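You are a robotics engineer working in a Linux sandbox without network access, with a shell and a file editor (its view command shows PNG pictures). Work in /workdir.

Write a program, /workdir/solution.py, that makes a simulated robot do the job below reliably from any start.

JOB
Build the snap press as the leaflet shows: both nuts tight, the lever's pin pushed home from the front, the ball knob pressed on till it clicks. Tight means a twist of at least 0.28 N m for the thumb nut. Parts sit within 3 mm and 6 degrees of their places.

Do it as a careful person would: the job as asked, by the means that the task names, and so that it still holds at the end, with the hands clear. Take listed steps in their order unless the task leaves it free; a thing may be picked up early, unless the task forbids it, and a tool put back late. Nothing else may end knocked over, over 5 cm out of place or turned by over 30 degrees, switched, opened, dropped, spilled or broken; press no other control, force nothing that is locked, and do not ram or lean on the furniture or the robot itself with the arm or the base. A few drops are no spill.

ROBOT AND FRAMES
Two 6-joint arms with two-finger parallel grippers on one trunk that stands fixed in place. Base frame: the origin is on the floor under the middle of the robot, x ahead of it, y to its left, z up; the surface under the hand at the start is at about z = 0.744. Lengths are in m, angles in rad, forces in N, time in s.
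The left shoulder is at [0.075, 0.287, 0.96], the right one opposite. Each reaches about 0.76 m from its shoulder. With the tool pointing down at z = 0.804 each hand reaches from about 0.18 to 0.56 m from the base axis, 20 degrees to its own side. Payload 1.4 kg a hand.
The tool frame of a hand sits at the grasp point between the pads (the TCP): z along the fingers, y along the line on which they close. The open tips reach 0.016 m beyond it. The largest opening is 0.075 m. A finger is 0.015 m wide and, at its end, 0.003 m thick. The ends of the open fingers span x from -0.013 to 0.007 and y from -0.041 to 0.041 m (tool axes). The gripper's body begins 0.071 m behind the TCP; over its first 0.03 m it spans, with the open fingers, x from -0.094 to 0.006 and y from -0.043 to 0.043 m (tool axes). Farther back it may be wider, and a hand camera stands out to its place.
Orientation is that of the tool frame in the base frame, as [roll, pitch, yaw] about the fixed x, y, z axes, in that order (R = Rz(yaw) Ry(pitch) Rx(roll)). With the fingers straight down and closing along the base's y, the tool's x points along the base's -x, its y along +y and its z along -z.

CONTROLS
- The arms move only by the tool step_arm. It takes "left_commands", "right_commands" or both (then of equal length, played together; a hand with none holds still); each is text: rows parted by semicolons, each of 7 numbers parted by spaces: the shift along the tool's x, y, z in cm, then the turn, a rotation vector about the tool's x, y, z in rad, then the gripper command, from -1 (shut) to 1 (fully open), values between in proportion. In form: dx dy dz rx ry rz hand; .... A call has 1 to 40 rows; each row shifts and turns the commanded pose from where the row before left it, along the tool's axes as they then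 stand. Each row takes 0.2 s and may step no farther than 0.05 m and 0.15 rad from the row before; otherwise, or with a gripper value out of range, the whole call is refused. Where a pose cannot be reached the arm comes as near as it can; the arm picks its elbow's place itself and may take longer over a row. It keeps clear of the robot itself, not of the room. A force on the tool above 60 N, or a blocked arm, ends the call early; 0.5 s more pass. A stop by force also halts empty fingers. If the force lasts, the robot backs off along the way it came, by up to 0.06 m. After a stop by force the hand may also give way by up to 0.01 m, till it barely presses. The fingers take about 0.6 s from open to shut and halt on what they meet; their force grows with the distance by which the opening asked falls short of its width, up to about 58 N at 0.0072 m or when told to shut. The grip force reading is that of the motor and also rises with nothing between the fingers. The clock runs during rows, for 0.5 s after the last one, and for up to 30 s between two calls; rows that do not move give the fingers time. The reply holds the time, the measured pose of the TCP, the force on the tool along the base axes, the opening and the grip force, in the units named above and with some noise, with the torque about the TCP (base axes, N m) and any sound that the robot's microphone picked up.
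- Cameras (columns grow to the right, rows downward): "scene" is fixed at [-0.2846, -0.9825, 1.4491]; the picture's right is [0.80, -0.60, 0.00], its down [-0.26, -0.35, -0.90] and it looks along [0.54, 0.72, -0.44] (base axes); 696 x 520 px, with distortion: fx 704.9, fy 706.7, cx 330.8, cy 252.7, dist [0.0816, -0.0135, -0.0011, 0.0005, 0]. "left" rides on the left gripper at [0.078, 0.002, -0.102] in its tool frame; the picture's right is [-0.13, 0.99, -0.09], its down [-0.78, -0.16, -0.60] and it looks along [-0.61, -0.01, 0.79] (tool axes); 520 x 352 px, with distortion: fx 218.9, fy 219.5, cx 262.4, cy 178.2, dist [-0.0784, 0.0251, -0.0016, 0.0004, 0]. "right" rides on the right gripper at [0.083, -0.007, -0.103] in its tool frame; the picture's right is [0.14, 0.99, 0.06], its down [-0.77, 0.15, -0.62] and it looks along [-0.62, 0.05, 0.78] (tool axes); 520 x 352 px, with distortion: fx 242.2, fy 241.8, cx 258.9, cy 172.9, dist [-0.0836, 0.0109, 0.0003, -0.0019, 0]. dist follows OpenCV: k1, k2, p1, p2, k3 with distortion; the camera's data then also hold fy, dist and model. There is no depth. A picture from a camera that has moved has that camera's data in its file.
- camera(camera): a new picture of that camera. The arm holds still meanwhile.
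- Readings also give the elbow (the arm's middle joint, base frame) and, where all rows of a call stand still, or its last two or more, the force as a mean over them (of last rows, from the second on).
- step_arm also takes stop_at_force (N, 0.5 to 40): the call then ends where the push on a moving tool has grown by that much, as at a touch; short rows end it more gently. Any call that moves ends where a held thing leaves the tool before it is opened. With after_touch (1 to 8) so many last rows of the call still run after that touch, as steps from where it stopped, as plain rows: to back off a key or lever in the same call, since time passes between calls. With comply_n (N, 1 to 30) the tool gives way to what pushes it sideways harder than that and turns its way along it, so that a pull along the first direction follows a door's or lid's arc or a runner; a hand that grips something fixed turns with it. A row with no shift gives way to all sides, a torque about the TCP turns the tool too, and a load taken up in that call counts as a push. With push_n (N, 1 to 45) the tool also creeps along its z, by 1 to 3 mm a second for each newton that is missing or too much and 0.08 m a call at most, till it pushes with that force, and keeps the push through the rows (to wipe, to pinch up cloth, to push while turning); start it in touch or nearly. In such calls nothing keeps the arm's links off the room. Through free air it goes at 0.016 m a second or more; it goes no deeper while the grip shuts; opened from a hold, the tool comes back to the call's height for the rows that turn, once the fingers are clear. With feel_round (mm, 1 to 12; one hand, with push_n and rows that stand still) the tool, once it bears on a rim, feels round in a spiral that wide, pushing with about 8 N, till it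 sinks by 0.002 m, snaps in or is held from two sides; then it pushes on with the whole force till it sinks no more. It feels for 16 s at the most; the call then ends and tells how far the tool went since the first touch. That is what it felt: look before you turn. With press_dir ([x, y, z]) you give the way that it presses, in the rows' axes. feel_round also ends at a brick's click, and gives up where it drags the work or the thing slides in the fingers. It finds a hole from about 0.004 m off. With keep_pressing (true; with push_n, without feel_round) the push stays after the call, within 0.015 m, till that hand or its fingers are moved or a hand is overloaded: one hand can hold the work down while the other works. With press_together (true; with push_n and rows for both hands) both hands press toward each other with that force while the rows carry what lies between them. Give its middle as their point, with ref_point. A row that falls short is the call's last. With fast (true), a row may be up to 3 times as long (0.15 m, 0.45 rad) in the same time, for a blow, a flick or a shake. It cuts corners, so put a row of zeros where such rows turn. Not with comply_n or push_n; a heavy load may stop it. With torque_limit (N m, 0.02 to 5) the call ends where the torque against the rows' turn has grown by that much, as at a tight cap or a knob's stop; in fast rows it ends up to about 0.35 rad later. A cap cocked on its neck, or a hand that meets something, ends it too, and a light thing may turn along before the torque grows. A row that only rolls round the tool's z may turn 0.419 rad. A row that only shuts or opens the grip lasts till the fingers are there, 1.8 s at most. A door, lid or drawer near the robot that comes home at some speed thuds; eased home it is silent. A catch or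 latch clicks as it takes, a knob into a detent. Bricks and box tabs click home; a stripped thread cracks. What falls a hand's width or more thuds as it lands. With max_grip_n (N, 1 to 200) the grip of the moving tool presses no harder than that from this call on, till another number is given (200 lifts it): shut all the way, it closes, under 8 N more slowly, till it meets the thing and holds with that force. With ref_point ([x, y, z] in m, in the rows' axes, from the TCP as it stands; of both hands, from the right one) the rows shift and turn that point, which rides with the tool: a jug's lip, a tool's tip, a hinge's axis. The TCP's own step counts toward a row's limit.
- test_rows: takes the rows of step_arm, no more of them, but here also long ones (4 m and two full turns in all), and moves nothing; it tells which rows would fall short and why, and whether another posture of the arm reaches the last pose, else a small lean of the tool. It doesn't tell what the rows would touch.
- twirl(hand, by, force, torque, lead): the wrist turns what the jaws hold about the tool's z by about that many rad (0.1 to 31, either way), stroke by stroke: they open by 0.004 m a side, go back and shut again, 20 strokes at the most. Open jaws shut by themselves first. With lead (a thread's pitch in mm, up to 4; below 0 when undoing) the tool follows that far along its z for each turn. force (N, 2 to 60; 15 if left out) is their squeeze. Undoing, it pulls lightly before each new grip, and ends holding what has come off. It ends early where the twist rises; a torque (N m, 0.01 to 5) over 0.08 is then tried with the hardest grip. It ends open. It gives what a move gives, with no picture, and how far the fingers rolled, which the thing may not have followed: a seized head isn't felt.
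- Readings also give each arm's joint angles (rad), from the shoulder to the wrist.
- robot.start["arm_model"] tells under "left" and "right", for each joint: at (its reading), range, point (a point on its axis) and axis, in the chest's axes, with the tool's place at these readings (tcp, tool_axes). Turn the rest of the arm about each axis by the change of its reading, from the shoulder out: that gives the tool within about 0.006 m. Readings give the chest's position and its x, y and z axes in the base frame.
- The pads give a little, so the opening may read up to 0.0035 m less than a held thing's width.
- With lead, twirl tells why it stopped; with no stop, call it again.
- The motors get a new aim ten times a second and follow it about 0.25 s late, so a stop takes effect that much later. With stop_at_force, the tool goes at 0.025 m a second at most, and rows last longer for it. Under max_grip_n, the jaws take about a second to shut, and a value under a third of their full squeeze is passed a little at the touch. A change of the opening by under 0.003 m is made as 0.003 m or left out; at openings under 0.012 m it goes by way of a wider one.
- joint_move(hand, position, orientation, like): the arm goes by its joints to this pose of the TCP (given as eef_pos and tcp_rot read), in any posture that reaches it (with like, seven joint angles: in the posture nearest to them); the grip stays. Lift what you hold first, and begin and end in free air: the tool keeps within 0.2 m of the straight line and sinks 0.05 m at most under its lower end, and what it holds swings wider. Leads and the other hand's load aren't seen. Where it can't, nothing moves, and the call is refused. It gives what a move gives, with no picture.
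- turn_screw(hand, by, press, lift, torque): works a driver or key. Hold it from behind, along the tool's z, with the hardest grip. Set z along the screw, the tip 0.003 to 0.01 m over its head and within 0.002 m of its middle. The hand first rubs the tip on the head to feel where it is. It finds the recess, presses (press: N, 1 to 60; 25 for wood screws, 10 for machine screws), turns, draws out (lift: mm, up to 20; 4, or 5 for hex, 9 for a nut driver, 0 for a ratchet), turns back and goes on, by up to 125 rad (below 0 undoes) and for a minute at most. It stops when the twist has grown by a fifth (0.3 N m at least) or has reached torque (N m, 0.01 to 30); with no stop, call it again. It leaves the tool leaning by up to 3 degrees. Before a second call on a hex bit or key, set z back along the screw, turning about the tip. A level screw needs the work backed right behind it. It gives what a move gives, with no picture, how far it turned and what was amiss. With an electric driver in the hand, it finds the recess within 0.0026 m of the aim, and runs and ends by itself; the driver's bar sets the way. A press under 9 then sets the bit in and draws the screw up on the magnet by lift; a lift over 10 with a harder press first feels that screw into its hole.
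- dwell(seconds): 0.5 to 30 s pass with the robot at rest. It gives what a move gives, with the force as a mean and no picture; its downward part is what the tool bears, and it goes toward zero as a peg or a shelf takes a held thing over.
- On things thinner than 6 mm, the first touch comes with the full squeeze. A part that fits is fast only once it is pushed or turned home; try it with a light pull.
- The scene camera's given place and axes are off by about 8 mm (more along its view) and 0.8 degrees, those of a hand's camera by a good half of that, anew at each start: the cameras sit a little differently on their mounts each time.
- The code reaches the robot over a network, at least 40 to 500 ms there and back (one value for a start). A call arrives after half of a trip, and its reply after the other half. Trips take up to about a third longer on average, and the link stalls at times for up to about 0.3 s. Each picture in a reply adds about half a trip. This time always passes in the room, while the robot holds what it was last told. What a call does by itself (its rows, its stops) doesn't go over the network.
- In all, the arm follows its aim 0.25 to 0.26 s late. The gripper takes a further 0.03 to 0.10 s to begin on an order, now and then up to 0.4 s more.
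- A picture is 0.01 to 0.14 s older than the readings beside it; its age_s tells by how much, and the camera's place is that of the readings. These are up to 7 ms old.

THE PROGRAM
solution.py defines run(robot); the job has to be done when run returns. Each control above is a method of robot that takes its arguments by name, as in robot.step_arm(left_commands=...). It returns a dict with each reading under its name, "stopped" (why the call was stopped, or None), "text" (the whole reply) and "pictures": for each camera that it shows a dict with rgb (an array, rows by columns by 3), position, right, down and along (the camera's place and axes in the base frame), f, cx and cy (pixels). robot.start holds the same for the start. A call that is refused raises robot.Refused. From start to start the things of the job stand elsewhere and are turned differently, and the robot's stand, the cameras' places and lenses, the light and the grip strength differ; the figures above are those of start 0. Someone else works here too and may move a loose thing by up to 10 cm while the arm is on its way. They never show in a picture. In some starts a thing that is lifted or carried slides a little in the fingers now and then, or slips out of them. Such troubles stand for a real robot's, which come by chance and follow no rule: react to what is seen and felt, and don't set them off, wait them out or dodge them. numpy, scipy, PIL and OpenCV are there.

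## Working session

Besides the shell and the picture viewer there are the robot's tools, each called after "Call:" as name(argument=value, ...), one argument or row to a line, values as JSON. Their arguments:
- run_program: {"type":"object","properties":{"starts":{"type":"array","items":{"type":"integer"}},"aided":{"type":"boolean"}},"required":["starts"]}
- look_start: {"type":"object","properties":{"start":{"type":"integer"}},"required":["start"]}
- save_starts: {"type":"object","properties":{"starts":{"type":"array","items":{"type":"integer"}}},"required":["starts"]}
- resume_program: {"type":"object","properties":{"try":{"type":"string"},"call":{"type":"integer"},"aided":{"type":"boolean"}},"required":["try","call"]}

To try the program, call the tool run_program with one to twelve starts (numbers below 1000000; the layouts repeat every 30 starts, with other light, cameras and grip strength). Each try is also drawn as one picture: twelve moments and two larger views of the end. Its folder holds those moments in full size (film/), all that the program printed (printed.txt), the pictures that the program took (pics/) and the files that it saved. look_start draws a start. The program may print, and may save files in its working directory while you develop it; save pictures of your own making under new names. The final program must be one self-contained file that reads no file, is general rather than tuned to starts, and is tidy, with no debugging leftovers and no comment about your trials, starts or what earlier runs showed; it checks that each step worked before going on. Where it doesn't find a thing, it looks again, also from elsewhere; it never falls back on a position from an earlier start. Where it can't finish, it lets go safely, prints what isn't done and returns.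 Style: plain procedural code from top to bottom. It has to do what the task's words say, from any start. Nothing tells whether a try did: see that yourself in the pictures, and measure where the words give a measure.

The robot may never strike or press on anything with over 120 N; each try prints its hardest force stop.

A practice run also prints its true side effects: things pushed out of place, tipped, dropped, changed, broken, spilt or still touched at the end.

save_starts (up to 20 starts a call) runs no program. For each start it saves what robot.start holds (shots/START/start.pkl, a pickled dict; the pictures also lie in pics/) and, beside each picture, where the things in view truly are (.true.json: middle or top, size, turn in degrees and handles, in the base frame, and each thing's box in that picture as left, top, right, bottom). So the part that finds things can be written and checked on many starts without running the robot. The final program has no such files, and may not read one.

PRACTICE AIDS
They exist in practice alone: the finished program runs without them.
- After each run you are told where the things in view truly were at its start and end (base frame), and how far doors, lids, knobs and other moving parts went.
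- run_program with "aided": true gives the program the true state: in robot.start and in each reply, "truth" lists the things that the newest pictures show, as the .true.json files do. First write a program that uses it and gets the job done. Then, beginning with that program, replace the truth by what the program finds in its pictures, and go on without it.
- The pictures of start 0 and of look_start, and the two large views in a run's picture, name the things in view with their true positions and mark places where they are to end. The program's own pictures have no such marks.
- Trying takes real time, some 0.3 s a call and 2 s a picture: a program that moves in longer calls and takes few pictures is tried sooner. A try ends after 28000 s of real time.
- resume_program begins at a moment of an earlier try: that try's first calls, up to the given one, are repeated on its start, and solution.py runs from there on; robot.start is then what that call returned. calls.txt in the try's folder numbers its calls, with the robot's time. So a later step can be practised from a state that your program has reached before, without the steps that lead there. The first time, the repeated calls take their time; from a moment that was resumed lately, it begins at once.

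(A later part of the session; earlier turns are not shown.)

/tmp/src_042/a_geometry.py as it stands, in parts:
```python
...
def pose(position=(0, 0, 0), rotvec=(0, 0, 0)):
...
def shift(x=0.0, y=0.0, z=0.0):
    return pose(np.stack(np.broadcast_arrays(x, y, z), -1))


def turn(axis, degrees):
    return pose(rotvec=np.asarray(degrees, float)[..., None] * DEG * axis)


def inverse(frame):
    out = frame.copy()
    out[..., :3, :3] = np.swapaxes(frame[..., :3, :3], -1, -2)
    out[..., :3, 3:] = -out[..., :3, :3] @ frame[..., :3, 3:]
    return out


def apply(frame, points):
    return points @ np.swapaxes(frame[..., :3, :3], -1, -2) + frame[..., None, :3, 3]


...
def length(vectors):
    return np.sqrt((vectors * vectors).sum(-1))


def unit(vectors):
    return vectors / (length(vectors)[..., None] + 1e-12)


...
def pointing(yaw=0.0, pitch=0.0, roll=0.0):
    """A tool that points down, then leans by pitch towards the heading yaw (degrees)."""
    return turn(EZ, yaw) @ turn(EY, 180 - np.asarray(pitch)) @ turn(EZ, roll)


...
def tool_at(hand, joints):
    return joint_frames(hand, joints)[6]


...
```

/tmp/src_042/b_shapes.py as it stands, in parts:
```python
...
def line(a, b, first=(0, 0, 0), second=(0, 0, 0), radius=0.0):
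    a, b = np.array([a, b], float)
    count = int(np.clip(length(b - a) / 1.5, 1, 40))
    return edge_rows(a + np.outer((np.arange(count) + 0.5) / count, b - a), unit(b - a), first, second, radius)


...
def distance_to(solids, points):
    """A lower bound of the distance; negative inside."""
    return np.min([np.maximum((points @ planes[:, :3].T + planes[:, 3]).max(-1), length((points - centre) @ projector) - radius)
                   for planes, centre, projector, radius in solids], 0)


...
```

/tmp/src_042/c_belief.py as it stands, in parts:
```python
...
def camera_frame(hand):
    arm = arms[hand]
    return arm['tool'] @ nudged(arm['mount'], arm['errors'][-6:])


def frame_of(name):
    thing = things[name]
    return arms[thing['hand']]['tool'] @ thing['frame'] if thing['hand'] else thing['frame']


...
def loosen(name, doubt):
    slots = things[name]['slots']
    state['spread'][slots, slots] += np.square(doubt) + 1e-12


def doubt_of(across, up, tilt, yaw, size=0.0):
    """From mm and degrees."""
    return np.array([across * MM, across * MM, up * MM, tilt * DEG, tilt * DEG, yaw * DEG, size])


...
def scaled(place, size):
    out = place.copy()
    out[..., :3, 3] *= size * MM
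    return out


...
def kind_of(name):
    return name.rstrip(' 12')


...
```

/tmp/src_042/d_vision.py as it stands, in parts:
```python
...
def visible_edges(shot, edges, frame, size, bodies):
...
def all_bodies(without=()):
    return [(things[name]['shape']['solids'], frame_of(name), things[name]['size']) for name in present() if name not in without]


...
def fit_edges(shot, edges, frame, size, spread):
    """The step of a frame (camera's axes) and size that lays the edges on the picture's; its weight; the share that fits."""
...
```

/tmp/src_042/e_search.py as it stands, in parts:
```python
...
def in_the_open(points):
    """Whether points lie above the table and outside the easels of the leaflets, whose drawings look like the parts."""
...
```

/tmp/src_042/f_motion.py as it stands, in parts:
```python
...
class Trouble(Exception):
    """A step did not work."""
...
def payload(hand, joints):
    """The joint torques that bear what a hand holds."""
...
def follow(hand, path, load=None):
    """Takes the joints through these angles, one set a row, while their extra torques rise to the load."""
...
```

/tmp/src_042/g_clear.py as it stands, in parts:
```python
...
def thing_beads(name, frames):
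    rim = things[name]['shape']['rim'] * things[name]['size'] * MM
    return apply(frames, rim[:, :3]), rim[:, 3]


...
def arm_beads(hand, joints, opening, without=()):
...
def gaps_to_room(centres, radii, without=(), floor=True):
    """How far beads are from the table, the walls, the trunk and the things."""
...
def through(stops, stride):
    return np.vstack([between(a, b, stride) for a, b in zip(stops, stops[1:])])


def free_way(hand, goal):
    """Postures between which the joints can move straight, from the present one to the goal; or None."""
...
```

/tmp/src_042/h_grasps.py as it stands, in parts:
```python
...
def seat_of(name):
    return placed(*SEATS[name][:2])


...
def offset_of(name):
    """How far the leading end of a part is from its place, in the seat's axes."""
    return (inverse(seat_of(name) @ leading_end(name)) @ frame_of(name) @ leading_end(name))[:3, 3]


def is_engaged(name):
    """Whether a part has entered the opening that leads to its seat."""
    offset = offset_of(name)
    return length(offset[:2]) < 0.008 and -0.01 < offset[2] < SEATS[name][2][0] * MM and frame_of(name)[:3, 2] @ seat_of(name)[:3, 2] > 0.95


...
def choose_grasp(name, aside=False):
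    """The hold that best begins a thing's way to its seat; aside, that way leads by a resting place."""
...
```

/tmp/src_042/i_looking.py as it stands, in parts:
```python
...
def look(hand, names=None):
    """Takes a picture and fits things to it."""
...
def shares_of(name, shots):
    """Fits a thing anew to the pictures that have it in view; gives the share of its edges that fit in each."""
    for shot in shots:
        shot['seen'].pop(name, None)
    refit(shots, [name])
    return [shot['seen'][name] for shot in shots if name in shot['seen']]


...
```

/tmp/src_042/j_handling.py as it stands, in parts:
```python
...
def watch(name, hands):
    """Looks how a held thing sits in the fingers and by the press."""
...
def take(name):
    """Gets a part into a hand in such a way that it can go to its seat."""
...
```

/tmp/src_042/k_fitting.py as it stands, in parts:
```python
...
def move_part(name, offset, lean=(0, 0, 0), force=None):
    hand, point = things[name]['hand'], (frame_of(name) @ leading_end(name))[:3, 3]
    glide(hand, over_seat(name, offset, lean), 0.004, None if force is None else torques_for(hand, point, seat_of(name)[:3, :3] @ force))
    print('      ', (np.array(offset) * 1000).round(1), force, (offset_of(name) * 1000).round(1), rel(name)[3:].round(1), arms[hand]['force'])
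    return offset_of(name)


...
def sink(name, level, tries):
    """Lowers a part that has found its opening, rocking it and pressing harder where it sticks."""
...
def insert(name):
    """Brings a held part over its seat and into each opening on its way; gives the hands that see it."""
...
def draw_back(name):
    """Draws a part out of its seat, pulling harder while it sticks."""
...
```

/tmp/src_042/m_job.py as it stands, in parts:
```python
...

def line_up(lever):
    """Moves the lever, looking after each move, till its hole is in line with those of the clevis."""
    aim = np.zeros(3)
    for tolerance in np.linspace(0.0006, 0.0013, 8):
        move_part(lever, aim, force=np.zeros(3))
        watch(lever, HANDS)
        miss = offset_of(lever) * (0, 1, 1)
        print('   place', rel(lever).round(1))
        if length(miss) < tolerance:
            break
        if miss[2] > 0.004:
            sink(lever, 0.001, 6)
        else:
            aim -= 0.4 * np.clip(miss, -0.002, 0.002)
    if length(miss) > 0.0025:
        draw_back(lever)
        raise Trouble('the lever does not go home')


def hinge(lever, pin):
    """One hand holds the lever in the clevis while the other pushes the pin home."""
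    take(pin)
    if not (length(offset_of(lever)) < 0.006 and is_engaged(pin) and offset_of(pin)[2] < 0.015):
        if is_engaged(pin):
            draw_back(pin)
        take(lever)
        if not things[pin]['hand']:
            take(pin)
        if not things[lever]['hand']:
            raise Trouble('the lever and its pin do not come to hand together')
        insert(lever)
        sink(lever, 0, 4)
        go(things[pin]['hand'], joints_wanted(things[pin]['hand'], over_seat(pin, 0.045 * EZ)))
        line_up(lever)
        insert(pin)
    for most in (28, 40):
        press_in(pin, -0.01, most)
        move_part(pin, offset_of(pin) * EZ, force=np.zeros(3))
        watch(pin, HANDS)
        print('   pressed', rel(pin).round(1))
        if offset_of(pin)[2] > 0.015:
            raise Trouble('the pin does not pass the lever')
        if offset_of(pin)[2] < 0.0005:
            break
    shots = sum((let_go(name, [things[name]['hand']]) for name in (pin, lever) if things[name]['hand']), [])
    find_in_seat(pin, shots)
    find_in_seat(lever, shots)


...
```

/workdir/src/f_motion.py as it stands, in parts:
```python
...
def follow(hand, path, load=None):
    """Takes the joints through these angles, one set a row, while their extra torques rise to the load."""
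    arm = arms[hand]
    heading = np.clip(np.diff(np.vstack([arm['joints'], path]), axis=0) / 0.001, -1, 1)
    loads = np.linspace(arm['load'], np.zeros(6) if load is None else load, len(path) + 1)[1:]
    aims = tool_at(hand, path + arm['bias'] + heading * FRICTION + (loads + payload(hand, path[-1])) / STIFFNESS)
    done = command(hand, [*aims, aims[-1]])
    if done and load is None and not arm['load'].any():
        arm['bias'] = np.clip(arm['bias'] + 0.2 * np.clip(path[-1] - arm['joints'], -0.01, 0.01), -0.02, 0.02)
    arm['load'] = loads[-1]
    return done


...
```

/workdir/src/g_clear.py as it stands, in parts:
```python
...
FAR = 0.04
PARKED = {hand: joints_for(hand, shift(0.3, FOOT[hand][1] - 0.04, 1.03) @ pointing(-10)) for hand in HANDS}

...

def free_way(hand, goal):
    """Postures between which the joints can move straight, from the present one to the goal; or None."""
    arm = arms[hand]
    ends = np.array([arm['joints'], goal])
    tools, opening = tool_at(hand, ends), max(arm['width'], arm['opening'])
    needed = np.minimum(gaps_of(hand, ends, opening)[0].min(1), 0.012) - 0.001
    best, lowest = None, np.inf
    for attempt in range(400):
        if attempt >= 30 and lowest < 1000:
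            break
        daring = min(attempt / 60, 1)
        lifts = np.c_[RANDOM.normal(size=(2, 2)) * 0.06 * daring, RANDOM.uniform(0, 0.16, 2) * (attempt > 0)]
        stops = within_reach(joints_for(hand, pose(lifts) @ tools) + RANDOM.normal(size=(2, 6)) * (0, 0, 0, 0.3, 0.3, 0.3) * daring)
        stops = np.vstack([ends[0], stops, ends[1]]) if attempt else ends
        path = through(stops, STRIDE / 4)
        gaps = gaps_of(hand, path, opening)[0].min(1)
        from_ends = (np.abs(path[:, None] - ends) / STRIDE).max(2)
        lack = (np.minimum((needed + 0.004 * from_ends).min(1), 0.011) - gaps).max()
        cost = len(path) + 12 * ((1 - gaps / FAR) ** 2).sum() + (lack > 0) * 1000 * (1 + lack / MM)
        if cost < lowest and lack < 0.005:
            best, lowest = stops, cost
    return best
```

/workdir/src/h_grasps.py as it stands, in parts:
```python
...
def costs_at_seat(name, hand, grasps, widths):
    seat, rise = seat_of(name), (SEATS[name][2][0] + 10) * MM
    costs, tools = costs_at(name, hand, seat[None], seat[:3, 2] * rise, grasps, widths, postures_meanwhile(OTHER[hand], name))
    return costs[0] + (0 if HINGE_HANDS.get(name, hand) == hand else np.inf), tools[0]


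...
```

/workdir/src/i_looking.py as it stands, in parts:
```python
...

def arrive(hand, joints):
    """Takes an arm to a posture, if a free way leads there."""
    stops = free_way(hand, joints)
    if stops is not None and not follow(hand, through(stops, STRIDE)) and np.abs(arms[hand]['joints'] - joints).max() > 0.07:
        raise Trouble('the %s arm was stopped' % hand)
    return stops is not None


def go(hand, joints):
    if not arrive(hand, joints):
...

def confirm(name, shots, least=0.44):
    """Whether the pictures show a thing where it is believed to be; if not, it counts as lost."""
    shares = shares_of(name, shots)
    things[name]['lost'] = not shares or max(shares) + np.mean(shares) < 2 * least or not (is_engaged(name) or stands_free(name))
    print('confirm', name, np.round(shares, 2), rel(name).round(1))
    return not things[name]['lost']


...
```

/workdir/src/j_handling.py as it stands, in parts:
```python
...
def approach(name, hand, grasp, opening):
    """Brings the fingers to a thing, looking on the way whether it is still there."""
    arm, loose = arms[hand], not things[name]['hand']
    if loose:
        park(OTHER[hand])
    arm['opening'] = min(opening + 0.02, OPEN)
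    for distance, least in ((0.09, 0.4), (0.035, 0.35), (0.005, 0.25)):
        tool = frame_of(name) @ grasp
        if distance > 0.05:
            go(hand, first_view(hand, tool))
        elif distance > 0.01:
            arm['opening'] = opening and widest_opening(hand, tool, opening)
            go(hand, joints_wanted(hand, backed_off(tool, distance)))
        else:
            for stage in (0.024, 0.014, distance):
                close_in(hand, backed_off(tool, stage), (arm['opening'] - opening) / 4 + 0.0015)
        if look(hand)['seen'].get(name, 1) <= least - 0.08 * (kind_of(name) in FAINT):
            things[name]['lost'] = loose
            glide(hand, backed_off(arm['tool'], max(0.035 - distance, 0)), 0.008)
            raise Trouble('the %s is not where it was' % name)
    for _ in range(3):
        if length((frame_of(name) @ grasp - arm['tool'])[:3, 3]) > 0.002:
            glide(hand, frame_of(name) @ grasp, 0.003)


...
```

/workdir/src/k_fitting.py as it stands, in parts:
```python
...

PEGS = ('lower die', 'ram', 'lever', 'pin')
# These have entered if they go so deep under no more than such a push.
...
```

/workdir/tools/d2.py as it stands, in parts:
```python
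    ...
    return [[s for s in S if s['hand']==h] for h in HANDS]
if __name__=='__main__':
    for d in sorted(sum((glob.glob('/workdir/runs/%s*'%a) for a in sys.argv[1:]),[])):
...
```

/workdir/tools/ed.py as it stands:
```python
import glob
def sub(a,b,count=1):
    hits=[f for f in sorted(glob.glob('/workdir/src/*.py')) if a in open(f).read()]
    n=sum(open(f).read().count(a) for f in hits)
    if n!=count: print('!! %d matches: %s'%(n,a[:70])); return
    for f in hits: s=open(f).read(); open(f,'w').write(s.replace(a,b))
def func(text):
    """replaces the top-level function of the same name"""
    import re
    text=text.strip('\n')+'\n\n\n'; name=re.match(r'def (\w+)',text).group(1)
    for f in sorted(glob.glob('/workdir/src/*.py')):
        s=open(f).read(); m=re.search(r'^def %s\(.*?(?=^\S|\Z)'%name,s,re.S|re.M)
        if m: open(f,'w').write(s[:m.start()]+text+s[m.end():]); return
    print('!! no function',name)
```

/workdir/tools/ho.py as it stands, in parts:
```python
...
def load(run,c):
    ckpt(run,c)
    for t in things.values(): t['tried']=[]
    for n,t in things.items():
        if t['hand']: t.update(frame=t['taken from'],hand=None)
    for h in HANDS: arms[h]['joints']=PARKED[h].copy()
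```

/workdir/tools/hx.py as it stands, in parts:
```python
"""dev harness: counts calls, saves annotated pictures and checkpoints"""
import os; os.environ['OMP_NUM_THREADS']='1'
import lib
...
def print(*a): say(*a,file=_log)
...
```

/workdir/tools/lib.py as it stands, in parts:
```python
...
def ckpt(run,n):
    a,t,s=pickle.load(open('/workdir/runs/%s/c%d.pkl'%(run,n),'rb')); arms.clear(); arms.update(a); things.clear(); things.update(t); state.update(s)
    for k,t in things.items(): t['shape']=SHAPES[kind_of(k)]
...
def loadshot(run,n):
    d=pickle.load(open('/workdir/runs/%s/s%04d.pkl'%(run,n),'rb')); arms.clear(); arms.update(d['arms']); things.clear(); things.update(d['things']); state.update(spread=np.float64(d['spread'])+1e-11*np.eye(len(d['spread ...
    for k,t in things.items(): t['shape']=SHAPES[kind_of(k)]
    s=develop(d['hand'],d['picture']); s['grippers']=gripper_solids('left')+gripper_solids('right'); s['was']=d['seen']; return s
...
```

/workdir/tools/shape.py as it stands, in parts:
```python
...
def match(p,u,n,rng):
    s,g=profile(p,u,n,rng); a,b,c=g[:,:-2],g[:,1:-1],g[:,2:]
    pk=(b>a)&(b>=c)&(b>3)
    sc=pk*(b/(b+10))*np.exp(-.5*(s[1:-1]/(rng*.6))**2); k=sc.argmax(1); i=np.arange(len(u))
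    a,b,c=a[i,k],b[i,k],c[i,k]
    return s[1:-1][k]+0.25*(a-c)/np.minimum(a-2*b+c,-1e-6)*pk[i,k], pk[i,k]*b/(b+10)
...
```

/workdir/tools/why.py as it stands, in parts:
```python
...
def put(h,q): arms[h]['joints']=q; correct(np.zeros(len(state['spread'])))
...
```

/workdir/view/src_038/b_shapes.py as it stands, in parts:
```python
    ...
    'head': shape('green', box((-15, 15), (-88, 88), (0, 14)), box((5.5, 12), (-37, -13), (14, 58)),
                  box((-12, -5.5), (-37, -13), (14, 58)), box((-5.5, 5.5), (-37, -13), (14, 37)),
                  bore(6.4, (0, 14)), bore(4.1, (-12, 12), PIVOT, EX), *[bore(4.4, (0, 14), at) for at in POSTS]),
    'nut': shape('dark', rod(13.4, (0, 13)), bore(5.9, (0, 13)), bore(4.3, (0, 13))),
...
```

View /workdir/view/a.png

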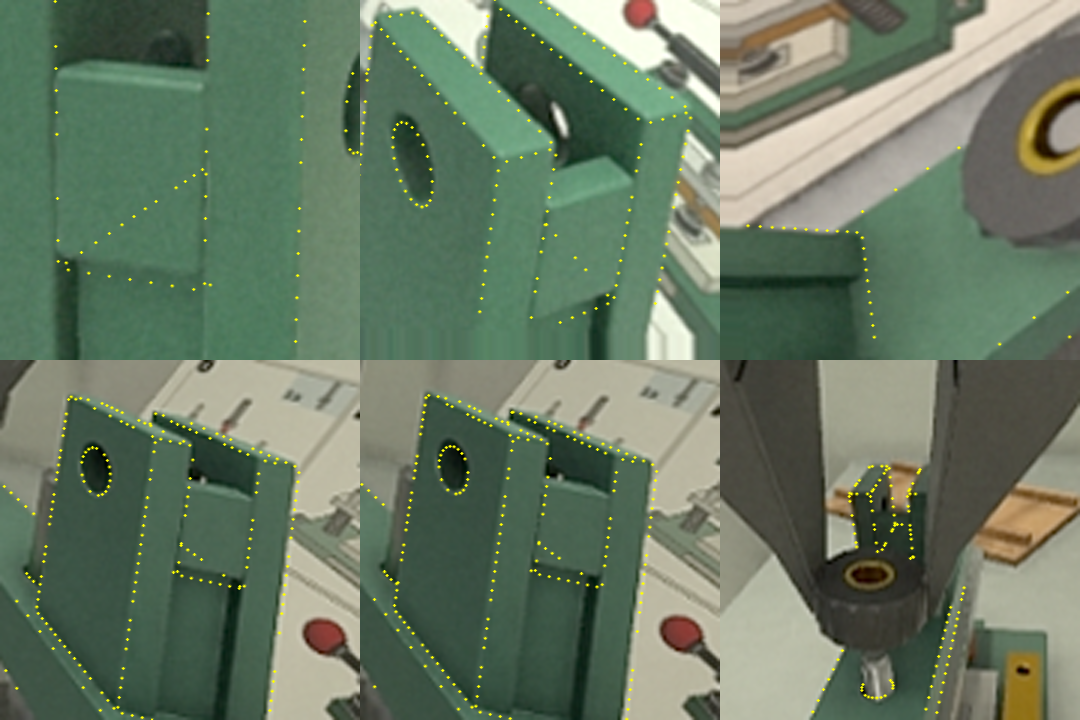

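```bash
cd /workdir; cd tools; python - <<'E'
from lib import *
np.set_printoptions(precision=2,suppress=True,linewidth=150)
def near(run,a,b):
    for f in sorted(glob.glob('/workdir/runs/%s/s[01]*.pkl'%run)):
        n=int(f[-8:-4])
        if a<=n<=b:
            loadshot(run,n); q=arms['right']['joints']; c,r=arm_beads('right',q[None],arms['right']['width'])
            g=distance_to(TRUNK,c[0]/MM)-r/MM
            print(run[-2:],n,q,arms['right']['tool'][:3,3],arms['right']['tool'][:3,2],'trunk %.0f'%g.min(),g.argmin()-2*len(FINGER_BEADS),c[0,g.argmin()])
near('043_start79',757,770); near('043_start70',1170,1178); near('043_start70',1271,1280)
for run in ('043_start70','043_start75'):
    n=max(int(f.split('/c')[-1][:-4]) for f in glob.glob('/workdir/runs/%s/c[0-9]*.pkl'%run)); ckpt(run,n); print(run,n,arms['right']['joints'],state['readings']['right_joint angles'],arms['right']['bias'])
print(PARKED)
E
cd ..; sed -n '756,768p' runs/043_start79/calls.txt | tr '\n' ';'; grep -h "^   \[94[5-9]\]\|^   \[127[6-8]\]" runs/043_start7[05]/log.txt | cut -c1-10,75-230; grep -h "out of reach" runs/04[013]_*/log.txt | sed -E 's/.*\(row [0-9]+: ([^;(]*).*/\1/' | sort | uniq -c
```

```text
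79 764 [ 1.37  0.28  0.41  0.14 -0.73 -0.15] [0.26 0.08 0.92] [ 0.73  0.35 -0.58] trunk 36 16 [ 0.19 -0.04  0.95]
79 765 [ 1.37  0.28  0.41  0.14 -0.73 -0.15] [0.26 0.08 0.92] [ 0.73  0.35 -0.59] trunk 36 16 [ 0.19 -0.04  0.95]
79 768 [ 0.22  0.82 -0.21  1.   -0.05 -0.34] [ 0.45 -0.24  0.82] [-0.07 -0.04 -1.  ] trunk 96 21 [ 0.27 -0.25  1.14]
70 1174 [ 0.32  1.   -0.59  1.13 -0.08 -1.55] [ 0.55 -0.21  0.83] [ 0.04 -0.12 -0.99] trunk 122 21 [ 0.29 -0.22  1.1 ]
70 1177 [-0.16  0.08 -0.03  1.52 -0.01 -0.04] [ 0.29 -0.35  1.03] [-0.04 -0.04 -1.  ] trunk 107 16 [ 0.21 -0.34  1.15]
70 1271 [ 0.79  0.44  0.32  0.09 -0.6   0.57] [ 0.44 -0.02  0.88] [ 0.79 -0.05 -0.61] trunk 116 16 [ 0.3  -0.02  0.88]
70 1272 [ 0.79  0.44  0.32  0.09 -0.6   0.57] [ 0.44 -0.02  0.88] [ 0.79 -0.05 -0.61] trunk 116 16 [ 0.3  -0.02  0.88]
043_start70 1291 [-0.06  0.71 -0.52  1.52  0.18  0.21] [-0.059, 0.709, 0.0, 1.047, 1.522, 1.393, 0.211] [ 0.    0.01 -0.01  0.   -0.01 -0.01]
043_start75 963 [-0.14  0.07 -0.01  1.53 -0.01  0.04] [-0.141, 0.068, 0.0, 1.56, 1.531, 1.585, 0.035] [ 0.02 -0.02  0.01  0.01 -0.01  0.02]
{'left': array([-0.17,  0.07, -0.02,  1.52,  0.  ,  0.01]), 'right': array([-0.17,  0.07, -0.02,  1.52,  0.  ,  0.01])}
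756 1394.4 s step_arm;757 1395.9 s step_arm;758 1397.1 s step_arm;759 1398.2 s step_arm;760 1409.6 s step_arm;761 1411.3 s step_arm;762 1418.5 s step_arm;763 1425.3 s step_arm;764 1425.5 s camera;765 1426.0 s camera;766 1434.4 s step_arm;767 1448.3 s step_arm;768 1448.5 s camera;   [1276] 2 (row 2: joint 4 at its end (1 is at the shoulder); short by 0.013 m and 0.017 rad)
   [1277] 3 (row 3: joint 4 at its end (1 is at the shoulder); short by 0.023 m and 0.035 rad)
   [1278] 1 (row 1: joint 4 at its end (1 is at the shoulder); short by 0.008 m and 0.035 rad)
   [945]  0 (row 20: joint 4 at its end (1 is at the shoulder); short by 0.005 m and 0.052 rad)
   [946]   (row 2: joint 4 at its end (1 is at the shoulder); short by 0.016 m and 0.122 rad)
   [947]   (row 1: joint 4 at its end (1 is at the shoulder); short by 0.005 m and 0.052 rad)
   [948]   (row 2: joint 4 at its end (1 is at the shoulder); short by 0.01 m and 0.105 rad)
   [949]   (row 1: joint 4 at its end (1 is at the shoulder); short by 0.01 m and 0.105 rad)
     59 joint 4 at its end 
      3 joint 6 at its end 
      1 the arm can't take that pose from this posture
     74 the arm would meet the other arm
      2 the arm would meet the robot's body
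```

```bash
cd /workdir; grep "^   look" runs/043_start73/log.txt | awk '$2>337 && $2<375 {printf "%s%s ", $2,$3}'; python tools/mm.py 043_start73 0.5 2 340 342 346 352; sed -n '/^def take_readings/,/^$/p;/^def begin/,/^$/p' src/c_belief.py
```

```text
339l 341l 343l 345l 347l 349l 351l 353l 355l 357l 359l 363l 369l 371l def begin(robot):
    things.clear()
    state.update(robot=robot, spread=np.diag(np.r_[ARM_DOUBT, ARM_DOUBT, np.zeros(7 * 22)] ** 2))
    for k, hand in enumerate(HANDS):
        arms[hand] = dict(errors=np.zeros(len(ARM_DOUBT)), slots=np.arange(len(ARM_DOUBT)) + k * len(ARM_DOUBT),
                          opening=OPEN, bias=np.zeros(6), load=np.zeros(6))
        arms[hand]['errors'][6:10] = 0.0012, 0.0012, 0.008, 0.008
    take_readings(robot.start)
    for hand, arm in arms.items():
        arm.update(aim=arm['read'], mount=inverse(arm['read']) @ camera_reading(robot.start['pictures'][hand]))

def take_readings(reply):
    state['readings'] = reply
    for hand, arm in arms.items():
        read = pose(reply[hand + '_eef_pos'], Rotation.from_euler('xyz', reply[hand + '_tcp_rot']).as_rotvec())
        joints = joints_for(hand, read)
        weight = weight_torques(hand, joints) - reply.setdefault(hand + '_strain', strain_of(hand, joints))
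        hanging = arm.get('joints', joints) + np.sign(weight) * (np.abs(weight) > 0.1) * 10
        joints = reply.setdefault(hand + '_links', np.clip(hanging, joints - BACKLASH, joints + BACKLASH))
        moved = np.abs(joints - arm.get('joints', joints))
        arm.update(read=read, joints=joints, width=reply[hand + '_width'], squeeze=reply[hand + '_grip_force'],
                   force=np.array(reply.get(hand + '_mean force', reply[hand + '_ft_force'])),
                   torque=np.array(reply[hand + '_ft_torque']))
        sag = weight[:, None] * np.eye(4)[[0, 0, 1, 2, 3, 3]]
        arm['to_joints'] = np.hstack([np.eye(6), sag, np.zeros((6, 6)), np.eye(6, 1), np.zeros((6, 12))])
        arm['to_tool'] = np.hstack([np.zeros((6, 10)), lever_arm(read[:3, 3] - FOOT[hand]), np.eye(6, 13, 1)])
        kept = np.exp(-np.maximum(np.r_[moved[0], [moved.sum() / 40] * 6] - 0.0002, 0) / 0.02)
        slots, spread = arm['slots'][PLAY], state['spread']
        arm['errors'] = np.r_[arm['errors'][:PLAY.start], arm['errors'][PLAY] * kept, arm['errors'][PLAY.stop:]]
        spread[slots] *= kept[:, None]
        spread[:, slots] *= kept
        spread[slots, slots] += (1 - kept ** 2) * (ARM_DOUBT[PLAY] ** 2 + (REACH_DOUBT * max(STRETCHED + 0.9 - joints[2], 0)) ** 2)
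    correct(np.zeros(len(state['spread'])))
```

View /workdir/view/a.png

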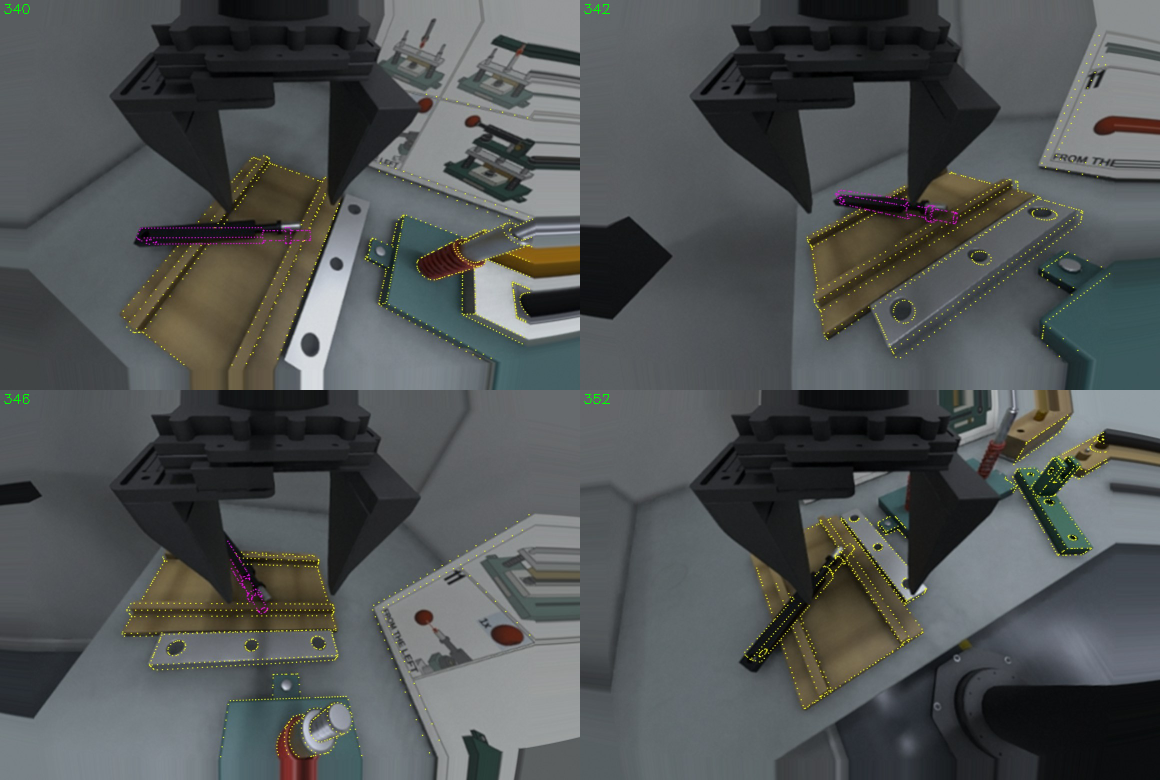

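```bash
cd /workdir/tools; python - <<'E'
from ed import *
import re
sub("shift(0.3, FOOT[hand][1] - 0.04, 1.03) @ pointing(-10))","shift(0.32, FOOT[hand][1] - 0.04, 1.035) @ pointing(-10, 8))")
sub("""    aims = tool_at(hand, path + arm['bias'] + heading * FRICTION + (loads + payload(hand, path[-1])) / STIFFNESS)
""","""    leads = arm['bias'] + heading * FRICTION + (loads + payload(hand, path[-1])) / STIFFNESS
    aims = tool_at(hand, np.clip(path + leads, LOWEST + 0.01, HIGHEST - 0.01))
""")
func('''
def arrive(hand, joints):
    """Takes an arm to a posture if a free way leads there, by a detour if it is stopped."""
    for detour in (False, True, True):
        stops = free_way(hand, joints, detour)
        if stops is None or follow(hand, through(stops, STRIDE)) or np.abs(arms[hand]['joints'] - joints).max() < 0.07:
            return stops is not None
    raise Trouble('the %s arm was stopped' % hand)
''')
sub("def free_way(hand, goal):","def free_way(hand, goal, detour):")
sub("for attempt in range(400):","for attempt in range(detour, 400):")
sub("seat, rise = seat_of(name), (SEATS[name][2][0] + 10) * MM","seat, rise = seat_of(name), (SEATS[name][2][0] + (20 if name == 'pin' else 10)) * MM")
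sub("box((-5.5, 5.5), (-37, -13), (14, 37)),\n","box((-5.5, 5.5), (-33.6, -13), (14, 37.5)), box((-5.5, 5.5), (-37, -33.6), (37.5, 50)),\n")
s=open('/workdir/src/m_job.py').read()
a,b=s.index('def line_up'),s.index('    for most in (28, 40)')
s=s[:a]+'''def bed_down(lever, hands):
    """Pushes the lever onto the floor of the clevis and against its end wall, where the holes are in line."""
    for push in (1.5, 3, 5):
        move_part(lever, (0, 0.005, 0.012), force=np.zeros(3))
        move_part(lever, (0, 0.005, -0.001), force=-push * EZ)
        sink(lever, 0.001, 4)
        move_part(lever, (0, -0.003, -0.001), force=(0, -push - 0.5, -1))
        watch(lever, hands)
        print('   place', rel(lever).round(1))
        if (np.abs(offset_of(lever)) < (0.004, 0.004, 0.003)).all():
            return
    draw_back(lever)
    raise Trouble('the lever does not go home')


def hinge(lever, pin):
    """One hand holds the lever in the clevis while the other pushes the pin home."""
    if length(offset_of(lever)) < 0.006 and is_engaged(pin) and offset_of(pin)[2] < 0.015:
        take(pin)
    else:
        if is_engaged(pin):
            take(pin)
            draw_back(pin)
        for name in (lever, pin, lever):
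            take(name)
        if not things[pin]['hand']:
            raise Trouble('the lever and its pin do not come to hand together')
        bed_down(lever, insert(lever))
        insert(pin)
'''+s[b:]
open('/workdir/src/m_job.py','w').write(s)
sub('''def confirm(name, shots, least=0.44):''','''def thin_end_evidence(shot, frame):
    """How much a picture speaks for the lever's thin end being where this frame of the lever puts it."""
    form, size = things['lever']['shape'], things['lever']['size']
    edges = visible_edges(shot, form['edges'][form['edges'][:, 1] > 112], frame, size, all_bodies(['lever']) + [(form['solids'], frame, size)])
    if len(edges) < 12:
        return 0
    share = fit_edges(shot, edges, inverse(shot['camera']) @ frame, size, np.diag(doubt_of(1, 1, 0, 0) ** 2))[3]
    return (share - 0.4) * np.sqrt(len(edges))


def confirm(name, shots, least=0.44):''')
E
python - <<'E'
from lib import *
for run in ['043_start%d'%k for k in (75,79,63,65,67,68,69,70,71,72,73,74)]+['041_start%d'%k for k in (30,37,40,48,49,52,54,56)]:
    out=[];held=[]
    log=open('/workdir/runs/%s/log.txt'%run).read().split('\n')
    ns=[int(l.split()[1]) for l in log if l.startswith('   look')]
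    c=[int(l.split()[1]) for l in log if l.startswith('CHECKPOINT') and '10 pin' in l]
    ns=[n for n in ns if n<30]+[n for n in ns if c and c[0]<n<c[0]+75]
    for n in ns:
        d=pickle.load(open('/workdir/runs/%s/s%04d.pkl'%(run,n),'rb'))
        if 'lever' not in d['things'] or d['things']['lever']['lost'] or not(d['things']['lever']['hand'] or d['seen'].get('lever',0)>.4): continue
        s=loadshot(run,n); s['camera']=camera_frame(s['hand'])
        F=frame_of('lever'); G=F@scaled(shift(y=101)@turn(EZ,180),things['lever']['size'])
        out.append('%s%.1f/%.1f'%('h'*bool(things['lever']['hand']),thin_end_evidence(s,F),thin_end_evidence(s,G)))
    print(run[:3]+run[-2:],' '.join(out[:11]))
E
```

```text
04375 -1.9/2.0 -1.7/2.7 -1.0/2.9 h0.0/3.2 h0.0/3.4 -2.8/0.0 -2.9/1.9 -2.7/2.0 h0.0/2.0 h0.0/1.2 h0.0/1.0
04379 2.0/-3.2 2.2/-3.8 2.4/-3.0 2.2/-2.5 2.7/-2.2 2.1/-1.9 h3.0/-1.0 h2.7/0.5 h2.7/-0.2 h3.1/-0.2 h2.3/0.0
04363 0.6/0.0 0.9/0.0 1.1/0.0 1.5/-2.4 1.2/-2.4 0.0/-2.8 h0.0/-2.5 h0.0/-1.2 h0.9/-1.8 h0.0/-1.6 h1.6/-1.5
04365 -0.4/0.0 1.2/-2.5 1.4/-2.7 -0.5/-2.5 h0.0/-2.7 h0.0/-0.8 h3.0/-0.1 h0.0/-1.1 h2.5/-0.4 h0.0/-0.9 h2.2/-0.4
04367 1.9/-2.6 1.8/-2.7 0.0/-2.6 h0.0/-2.7 h0.0/-0.9 h0.9/-3.0 h0.0/-0.5 h1.3/-3.1 h0.0/-0.6 h1.1/-0.1 h1.6/-0.1
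04368 0.9/-0.1 1.3/-1.5 1.9/0.0 1.3/0.0 h0.0/0.0 2.2/-0.9 1.9/-1.5 2.0/-1.0 h1.6/0.0 1.8/-1.3
04369 1.0/-2.4 0.2/-2.8 0.0/-2.2 h0.0/-1.8 h0.0/-1.2 h0.0/-1.5 h0.0/-0.3 h0.0/-1.0 h0.0/-0.8 h1.4/0.1 h0.0/-0.6
04370 1.4/-1.1 1.1/1.2 1.7/0.0 h0.9/0.0 h2.2/0.0 h1.2/-1.6 h1.5/0.0 h1.9/-1.0 h1.5/0.0 h1.6/0.3 h1.5/0.0
04371 0.7/0.0 0.9/-1.4 -0.1/-1.5 0.0/-0.9 h0.0/-0.8 h0.0/-0.5 h0.0/-1.7 h0.0/-0.3 h0.0/-2.2 h0.0/-0.3 h1.0/-0.6
04372 2.4/-0.8 2.8/0.0 2.6/0.0 h1.8/0.0 h1.5/0.0 h1.3/0.7 h1.9/0.0 h1.7/0.3 h1.4/0.0 h2.4/-0.7 h1.6/0.0
04373 
04374 -0.2/-1.3 -0.2/-1.0 -0.2/-1.9 h0.0/-1.0 h0.0/-0.6 h-1.7/-1.6 h0.0/-0.4 h-0.6/-2.2 h0.0/-0.7 h-0.7/-1.0
04130 1.8/0.0 1.8/-2.2 2.2/-2.1 2.2/-2.0 h1.8/0.0 h2.1/0.0 h2.5/-0.3 h2.4/0.0 h2.5/-0.9 h2.4/0.0 h1.8/-0.6
04137 1.3/-1.8 0.8/-1.2 0.6/-1.2 h0.0/-1.2 h0.0/0.4 h2.0/-3.0 h0.0/-0.4 h0.0/-2.4 h0.0/0.0 h1.7/-0.2 h0.0/-0.1
04140 1.2/-2.3 -0.4/-1.9 -0.4/-1.5 h0.0/-1.9 h0.0/-0.9 h0.0/-1.9 h0.0/-1.3 h0.0/-1.6 h0.0/0.4 h0.3/-0.0 h0.0/-0.1
04148 1.1/-2.7 1.6/-1.0 0.8/-0.5 h0.0/-1.0 h0.0/-0.4 h0.0/-3.0 h0.0/0.6 h0.0/-2.8 h0.0/-0.6 h-1.4/-1.6 h0.0/-0.8
04149 2.5/-2.0 2.3/-1.9 1.3/-1.4 h1.4/0.0 h0.7/0.0 h2.4/0.0 h1.3/0.0 h2.2/0.0 h1.3/0.0 h1.3/-1.8 h1.4/0.0
04152 0.4/-1.5 1.8/-1.4 1.5/-1.6 1.5/-1.6 h1.9/-0.5 h0.7/-0.6 h1.9/-0.8 h0.9/0.0 h1.9/-0.3 h0.5/-0.4 h2.5/-1.7
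04154 1.6/0.0 1.1/-2.1 0.6/-2.2 -0.3/-2.3 h0.0/-2.4 h0.0/-1.0 h1.6/-1.2 h0.0/-0.8 h1.3/-1.5 h0.0/-1.3 h1.8/-0.6
04156 0.4/-2.6 0.8/-2.9 1.5/-3.1 h1.5/-3.3 h1.4/-1.7 h2.3/-0.4 h1.5/-1.2 h2.4/-1.9
```

```bash
cd /workdir/tools; python - <<'E'
from ed import *
sub('''def confirm(name, shots, least=0.44):
    """Whether the pictures show a thing where it is believed to be; if not, it counts as lost."""
    shares = shares_of(name, shots)
''','''def end_for_end(lever):
    return frame_of(lever) @ scaled(shift(y=101) @ turn(EZ, 180), things[lever]['size'])


def seems_reversed(name, shots):
    return name == 'lever' and sum(thin_end_evidence(shot, end_for_end(name)) - thin_end_evidence(shot, frame_of(name)) for shot in shots) > 1.5


def confirm(name, shots, least=0.44):
    """Whether the pictures show a thing where it is believed to be; if not, it counts as lost."""
    shares = shares_of(name, shots)
    if seems_reversed(name, shots):
        things[name]['frame'] = end_for_end(name)
        loosen(name, doubt_of(1, 1, 1, 1))
        shares = shares_of(name, shots)
''')
sub("""    arm, loose = arms[hand], not things[name]['hand']
""","""    arm, loose, shots = arms[hand], not things[name]['hand'], []
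""")
sub("""        if look(hand)['seen'].get(name, 1) <= least - 0.08 * (kind_of(name) in FAINT):
""","""        shots.append(look(hand))
        if shots[-1]['seen'].get(name, 1) <= least - 0.08 * (kind_of(name) in FAINT) or loose and seems_reversed(name, shots):
""")
E
cd ..; python - <<'E'
import glob,re
for d in sorted(glob.glob('runs/03[78]_*')+glob.glob('runs/04[013]_*')):
    L=open(d+'/log.txt').read().split('\n')
    for i,l in enumerate(L):
        m=re.match('Trying again: the (.*) slipped out',l)
        if m:
            n=m.group(1); pos=None; picks=[]; done=False
            for k in L[i+1:]:
                if k.startswith('find_near '+n) and not picks: pos=' '.join(re.sub(r' +',' ',x.strip()) +';' for x in re.findall(r'\[(.*?)\]',k)[1:])
                if k.startswith('pick '+n): picks.append(k.split()[-3])
                if k.startswith('DONE '+n): done=True; break
            print(d[5:].replace('_start','_'),n,pos,picks[:4],'OK' if done else 'FAIL')
E
sed -n '/^def load/,/^def /p' tools/top.py
```

```text
037_31 die table 0.377 0.131 0.735; -0.021 -0.004 1.; ['6.8'] OK
037_31 ram 0.566 -0.242 0.772; 0. 0. 1.; ['0.6'] OK
037_31 head 0.48 0.293 0.735; 0.001 -0.004 1.; ['0.7'] OK
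038_35 lever 0.449 0.438 0.759; -1. 0.001 -0.031; ['inf', 'inf', 'inf', 'inf'] FAIL
038_53 fence 0.563 -0.434 0.737; -0.03 0.022 0.999; ['1.6', '1.3', 'inf', 'inf'] FAIL
038_53 fence 0.363 0.075 0.742; -1. -0.001 -0.02; ['inf', 'inf', 'inf', 'inf'] FAIL
038_55 spring 2 0.37 -0.151 0.749; -0. 1. -0.001; ['1.1'] OK
040_35 fence 0.348 -0.401 0.74; -0.008 -0.001 1.; ['3.0', '3.0', '1.4'] OK
040_35 fence 0.348 -0.401 0.739; 0.008 0.011 1.; ['3.0', '1.4'] OK
040_35 guide bar 0.433 0.351 0.756; 0.007 -0.009 1.; ['0.8'] OK
040_40 fence 0.422 0.012 0.748; -1. -0.001 -0.009; ['19.1', '19.3'] FAIL
040_50 head 0.487 0.432 0.749; 0.132 -0.095 0.987; ['0.7'] OK
041_40 head 0.398 0.032 0.739; 0.033 0.004 0.999; ['1.1'] OK
041_56 pin 0.505 -0.084 0.782; 0. 0. 1.; ['1.9'] OK
041_58 lever 0.391 0.314 0.762; -0.029 0.02 0.999; ['3.9'] OK
041_66 fence 0.242 -0.421 0.734; -0.021 0.005 1.; ['3.7', '1.0'] OK
041_66 pin 0.309 -0.311 0.745; 0. 0.989 0.15; ['2.5', '1.1', '3.9', '1.5'] OK
041_66 pin 0.297 -0.369 0.745; 0. 0.993 0.117; ['3.9', '1.5'] OK
043_68 head 0.373 0.08 0.743; 0.048 -0.017 0.999; ['0.5'] OK
043_68 lever 0.466 0.236 0.753; 0.046 0.069 0.997; ['4.1', '4.2', '4.3', '4.1'] OK
043_68 lever 0.388 -0.034 0.753; 0.06 -0.001 0.998; ['4.2', '4.3', '4.1', '4.0'] OK
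043_73 guide bar 0.44 0.231 0.74; 0.024 -0.001 1.; ['inf', 'inf', 'inf', 'inf'] FAIL
043_75 die table 0.492 0.261 0.745; -0.208 0.033 0.978; ['3.5'] OK
043_75 spring 2 0.414 -0.008 0.75; -0.001 0.832 0.555; ['0.6'] OK
def load(i):
    a,t,s=pickle.load(open('/workdir/survey/w%d.pkl'%i,'rb')); arms.clear(); arms.update(a); things.clear(); things.update(t); state['spread']=s
    for n,t in things.items(): t['shape']=SHAPES[kind_of(n)]; t.setdefault('built',False)
    for a in arms.values(): a.setdefault('load',np.zeros(6)); a.setdefault('bias',np.zeros(6))
COL=dict(green=(60,140,40),white=(200,120,120),dark=(30,30,30),yellow=(0,170,220),red=(0,0,230),steel=(150,150,150),wood=(80,130,190),paper=(200,200,200))
def topview(k=420):
```

```bash
cd /workdir/tools; cat > mc.py <<'E'
"""Monte Carlo of dropped parts: how often no grasp is found"""
import os; os.environ['OMP_NUM_THREADS']='1'
from why import *
import lib; lib.print=lambda *a:None
ST={'die table':[pose()],'fence':[pose(),turn(EY,90)],'guide bar':[pose()],'head':[pose(),turn(EY,90)],'lever':[pose(),turn(EY,90)],'knob':[pose()],
    'lower die':[turn(EX,68),turn(EX,180)],'spring':[pose(),LYING],'nut':[pose(),LYING],'ram':[turn(EX,94)],'pin':[LYING]}
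def world(i,name):
    load(i)
    for h in HANDS: put(h,PARKED[h]); arms[h]['opening']=0
    for n,t in things.items(): t.update(tried=[],fast=False,built=n=='base',lost=False)
    for n in list(SEATS)[:list(SEATS).index(name)-(name=='pin')]: things[n].update(frame=seat_of(n),built=True)
def dropped(seed,name,st):
    R=np.random.default_rng(seed); i=int(R.integers(30)); world(i,name); t=things[name]
    rest=turn(EZ,R.uniform(0,360))@ST[kind_of(name)][st]@pose(-t['shape']['middle']*MM); c,r=thing_beads(name,rest); z=-(c[:,2]).min()
    while True:
        p=apply(inverse(frame_of('base'))@frame_of(name),t['shape']['middle'][None]*MM)[0,:2]*R.uniform(.1,1)+R.normal(size=2)*.03; d=unit(R.normal(size=2))
        for k in range(25):
            F=frame_of('base')@shift(*(p+d*k*.002),z)@rest; c,r=thing_beads(name,F)
            ins=apply(F,t['shape']['inside']*t['size']*MM)
            if gaps_to_room(c,0*r,[name],floor=False).min()>0.0005 and gaps_to_room(ins,0,[name],floor=False).min()>0 and apply(inverse(frame_of('base')),c)[:,0].mean()>-.17 and in_the_open(c+[0,0,.004]).all(): t['frame']=F; return i,k
if __name__=='__main__':
    for name in sys.argv[2:]:
        for st in range(len(ST[kind_of(name)])):
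            out=[]; t0=time.time()
            for seed in range(int(sys.argv[1])):
                i,k=dropped(seed,name,st); out.append('%.0f%s'%(choose_grasp(name)['cost'],'*'*(k>0)))
            print(name,st,' '.join(out),'%.0fs'%(time.time()-t0),flush=True)
E
(python - 14 "die table" fence "guide bar" head lever < mc.py > /tmp/mc1.txt 2>&1 &) ; timeout 560 python - 14 "lower die" "spring 1" "nut 1" ram pin knob < mc.py > /tmp/mc2.txt 2>&1; cat /tmp/mc1.txt /tmp/mc2.txt
```

```text
die table 0 8 2* 5* 2* 4 2 inf* inf* 5 inf* inf 6* 9 3 10s
fence 0 3 2* 4 3 4 4* 4* 1 1 3 1 2* 1 4 12s
fence 1 17 14* 18 16* 19 17* 15* 14 inf 14 16 16* 15* 21 35s
guide bar 0 1 2 1 1* 2 2* 1* 2 2* 1 3* 2* 1 1 5s
head 0 1 0 1* 1* 1 1 1 1 1* 1 1* 3* 1* 0 6s
head 1 4 4 4 1 5* 4* 1* 5 8* 4* 4* 3 4* 4 31s
lever 0 28 14 29 5* 6* 6* 5* 6* 5* 1 5* inf* 3* 4 16s
lower die 0 inf* inf* inf 3 2 inf* 3* inf* 1 inf* inf* 3 inf* 2 23s
lower die 1 13* 13* 13 13 13 13* 13* 13* 13 14* 14* 14 14* 13 32s
spring 1 0 0* 0* 1 1* 0 1* 1* 0* 1* 1 1* 1 0* 0 3s
spring 1 1 12* 9* 12 inf* inf 5* 12* inf* inf* 13* inf* 13 inf* 1* 10s
nut 1 0 1* 0 0 0 0 0* 1* 0* 3* 0* 1 2* 0* 0* 3s
nut 1 1 inf* 2 2 27 inf 1* 7* 16* inf* inf* 8 13 inf* 2* 5s
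ram 0 5 inf* 3* inf* 5* 4* inf* inf* 3* inf* 7 inf* inf* 4* 18s
pin 0 7* 55* 11* 4* 6* 3 6* 7* 2 inf* 6* 5 7* 15* 22s
knob 0 1 1 1 1 3 3* 1 1 3* 1 1 1 1 1 5s
```

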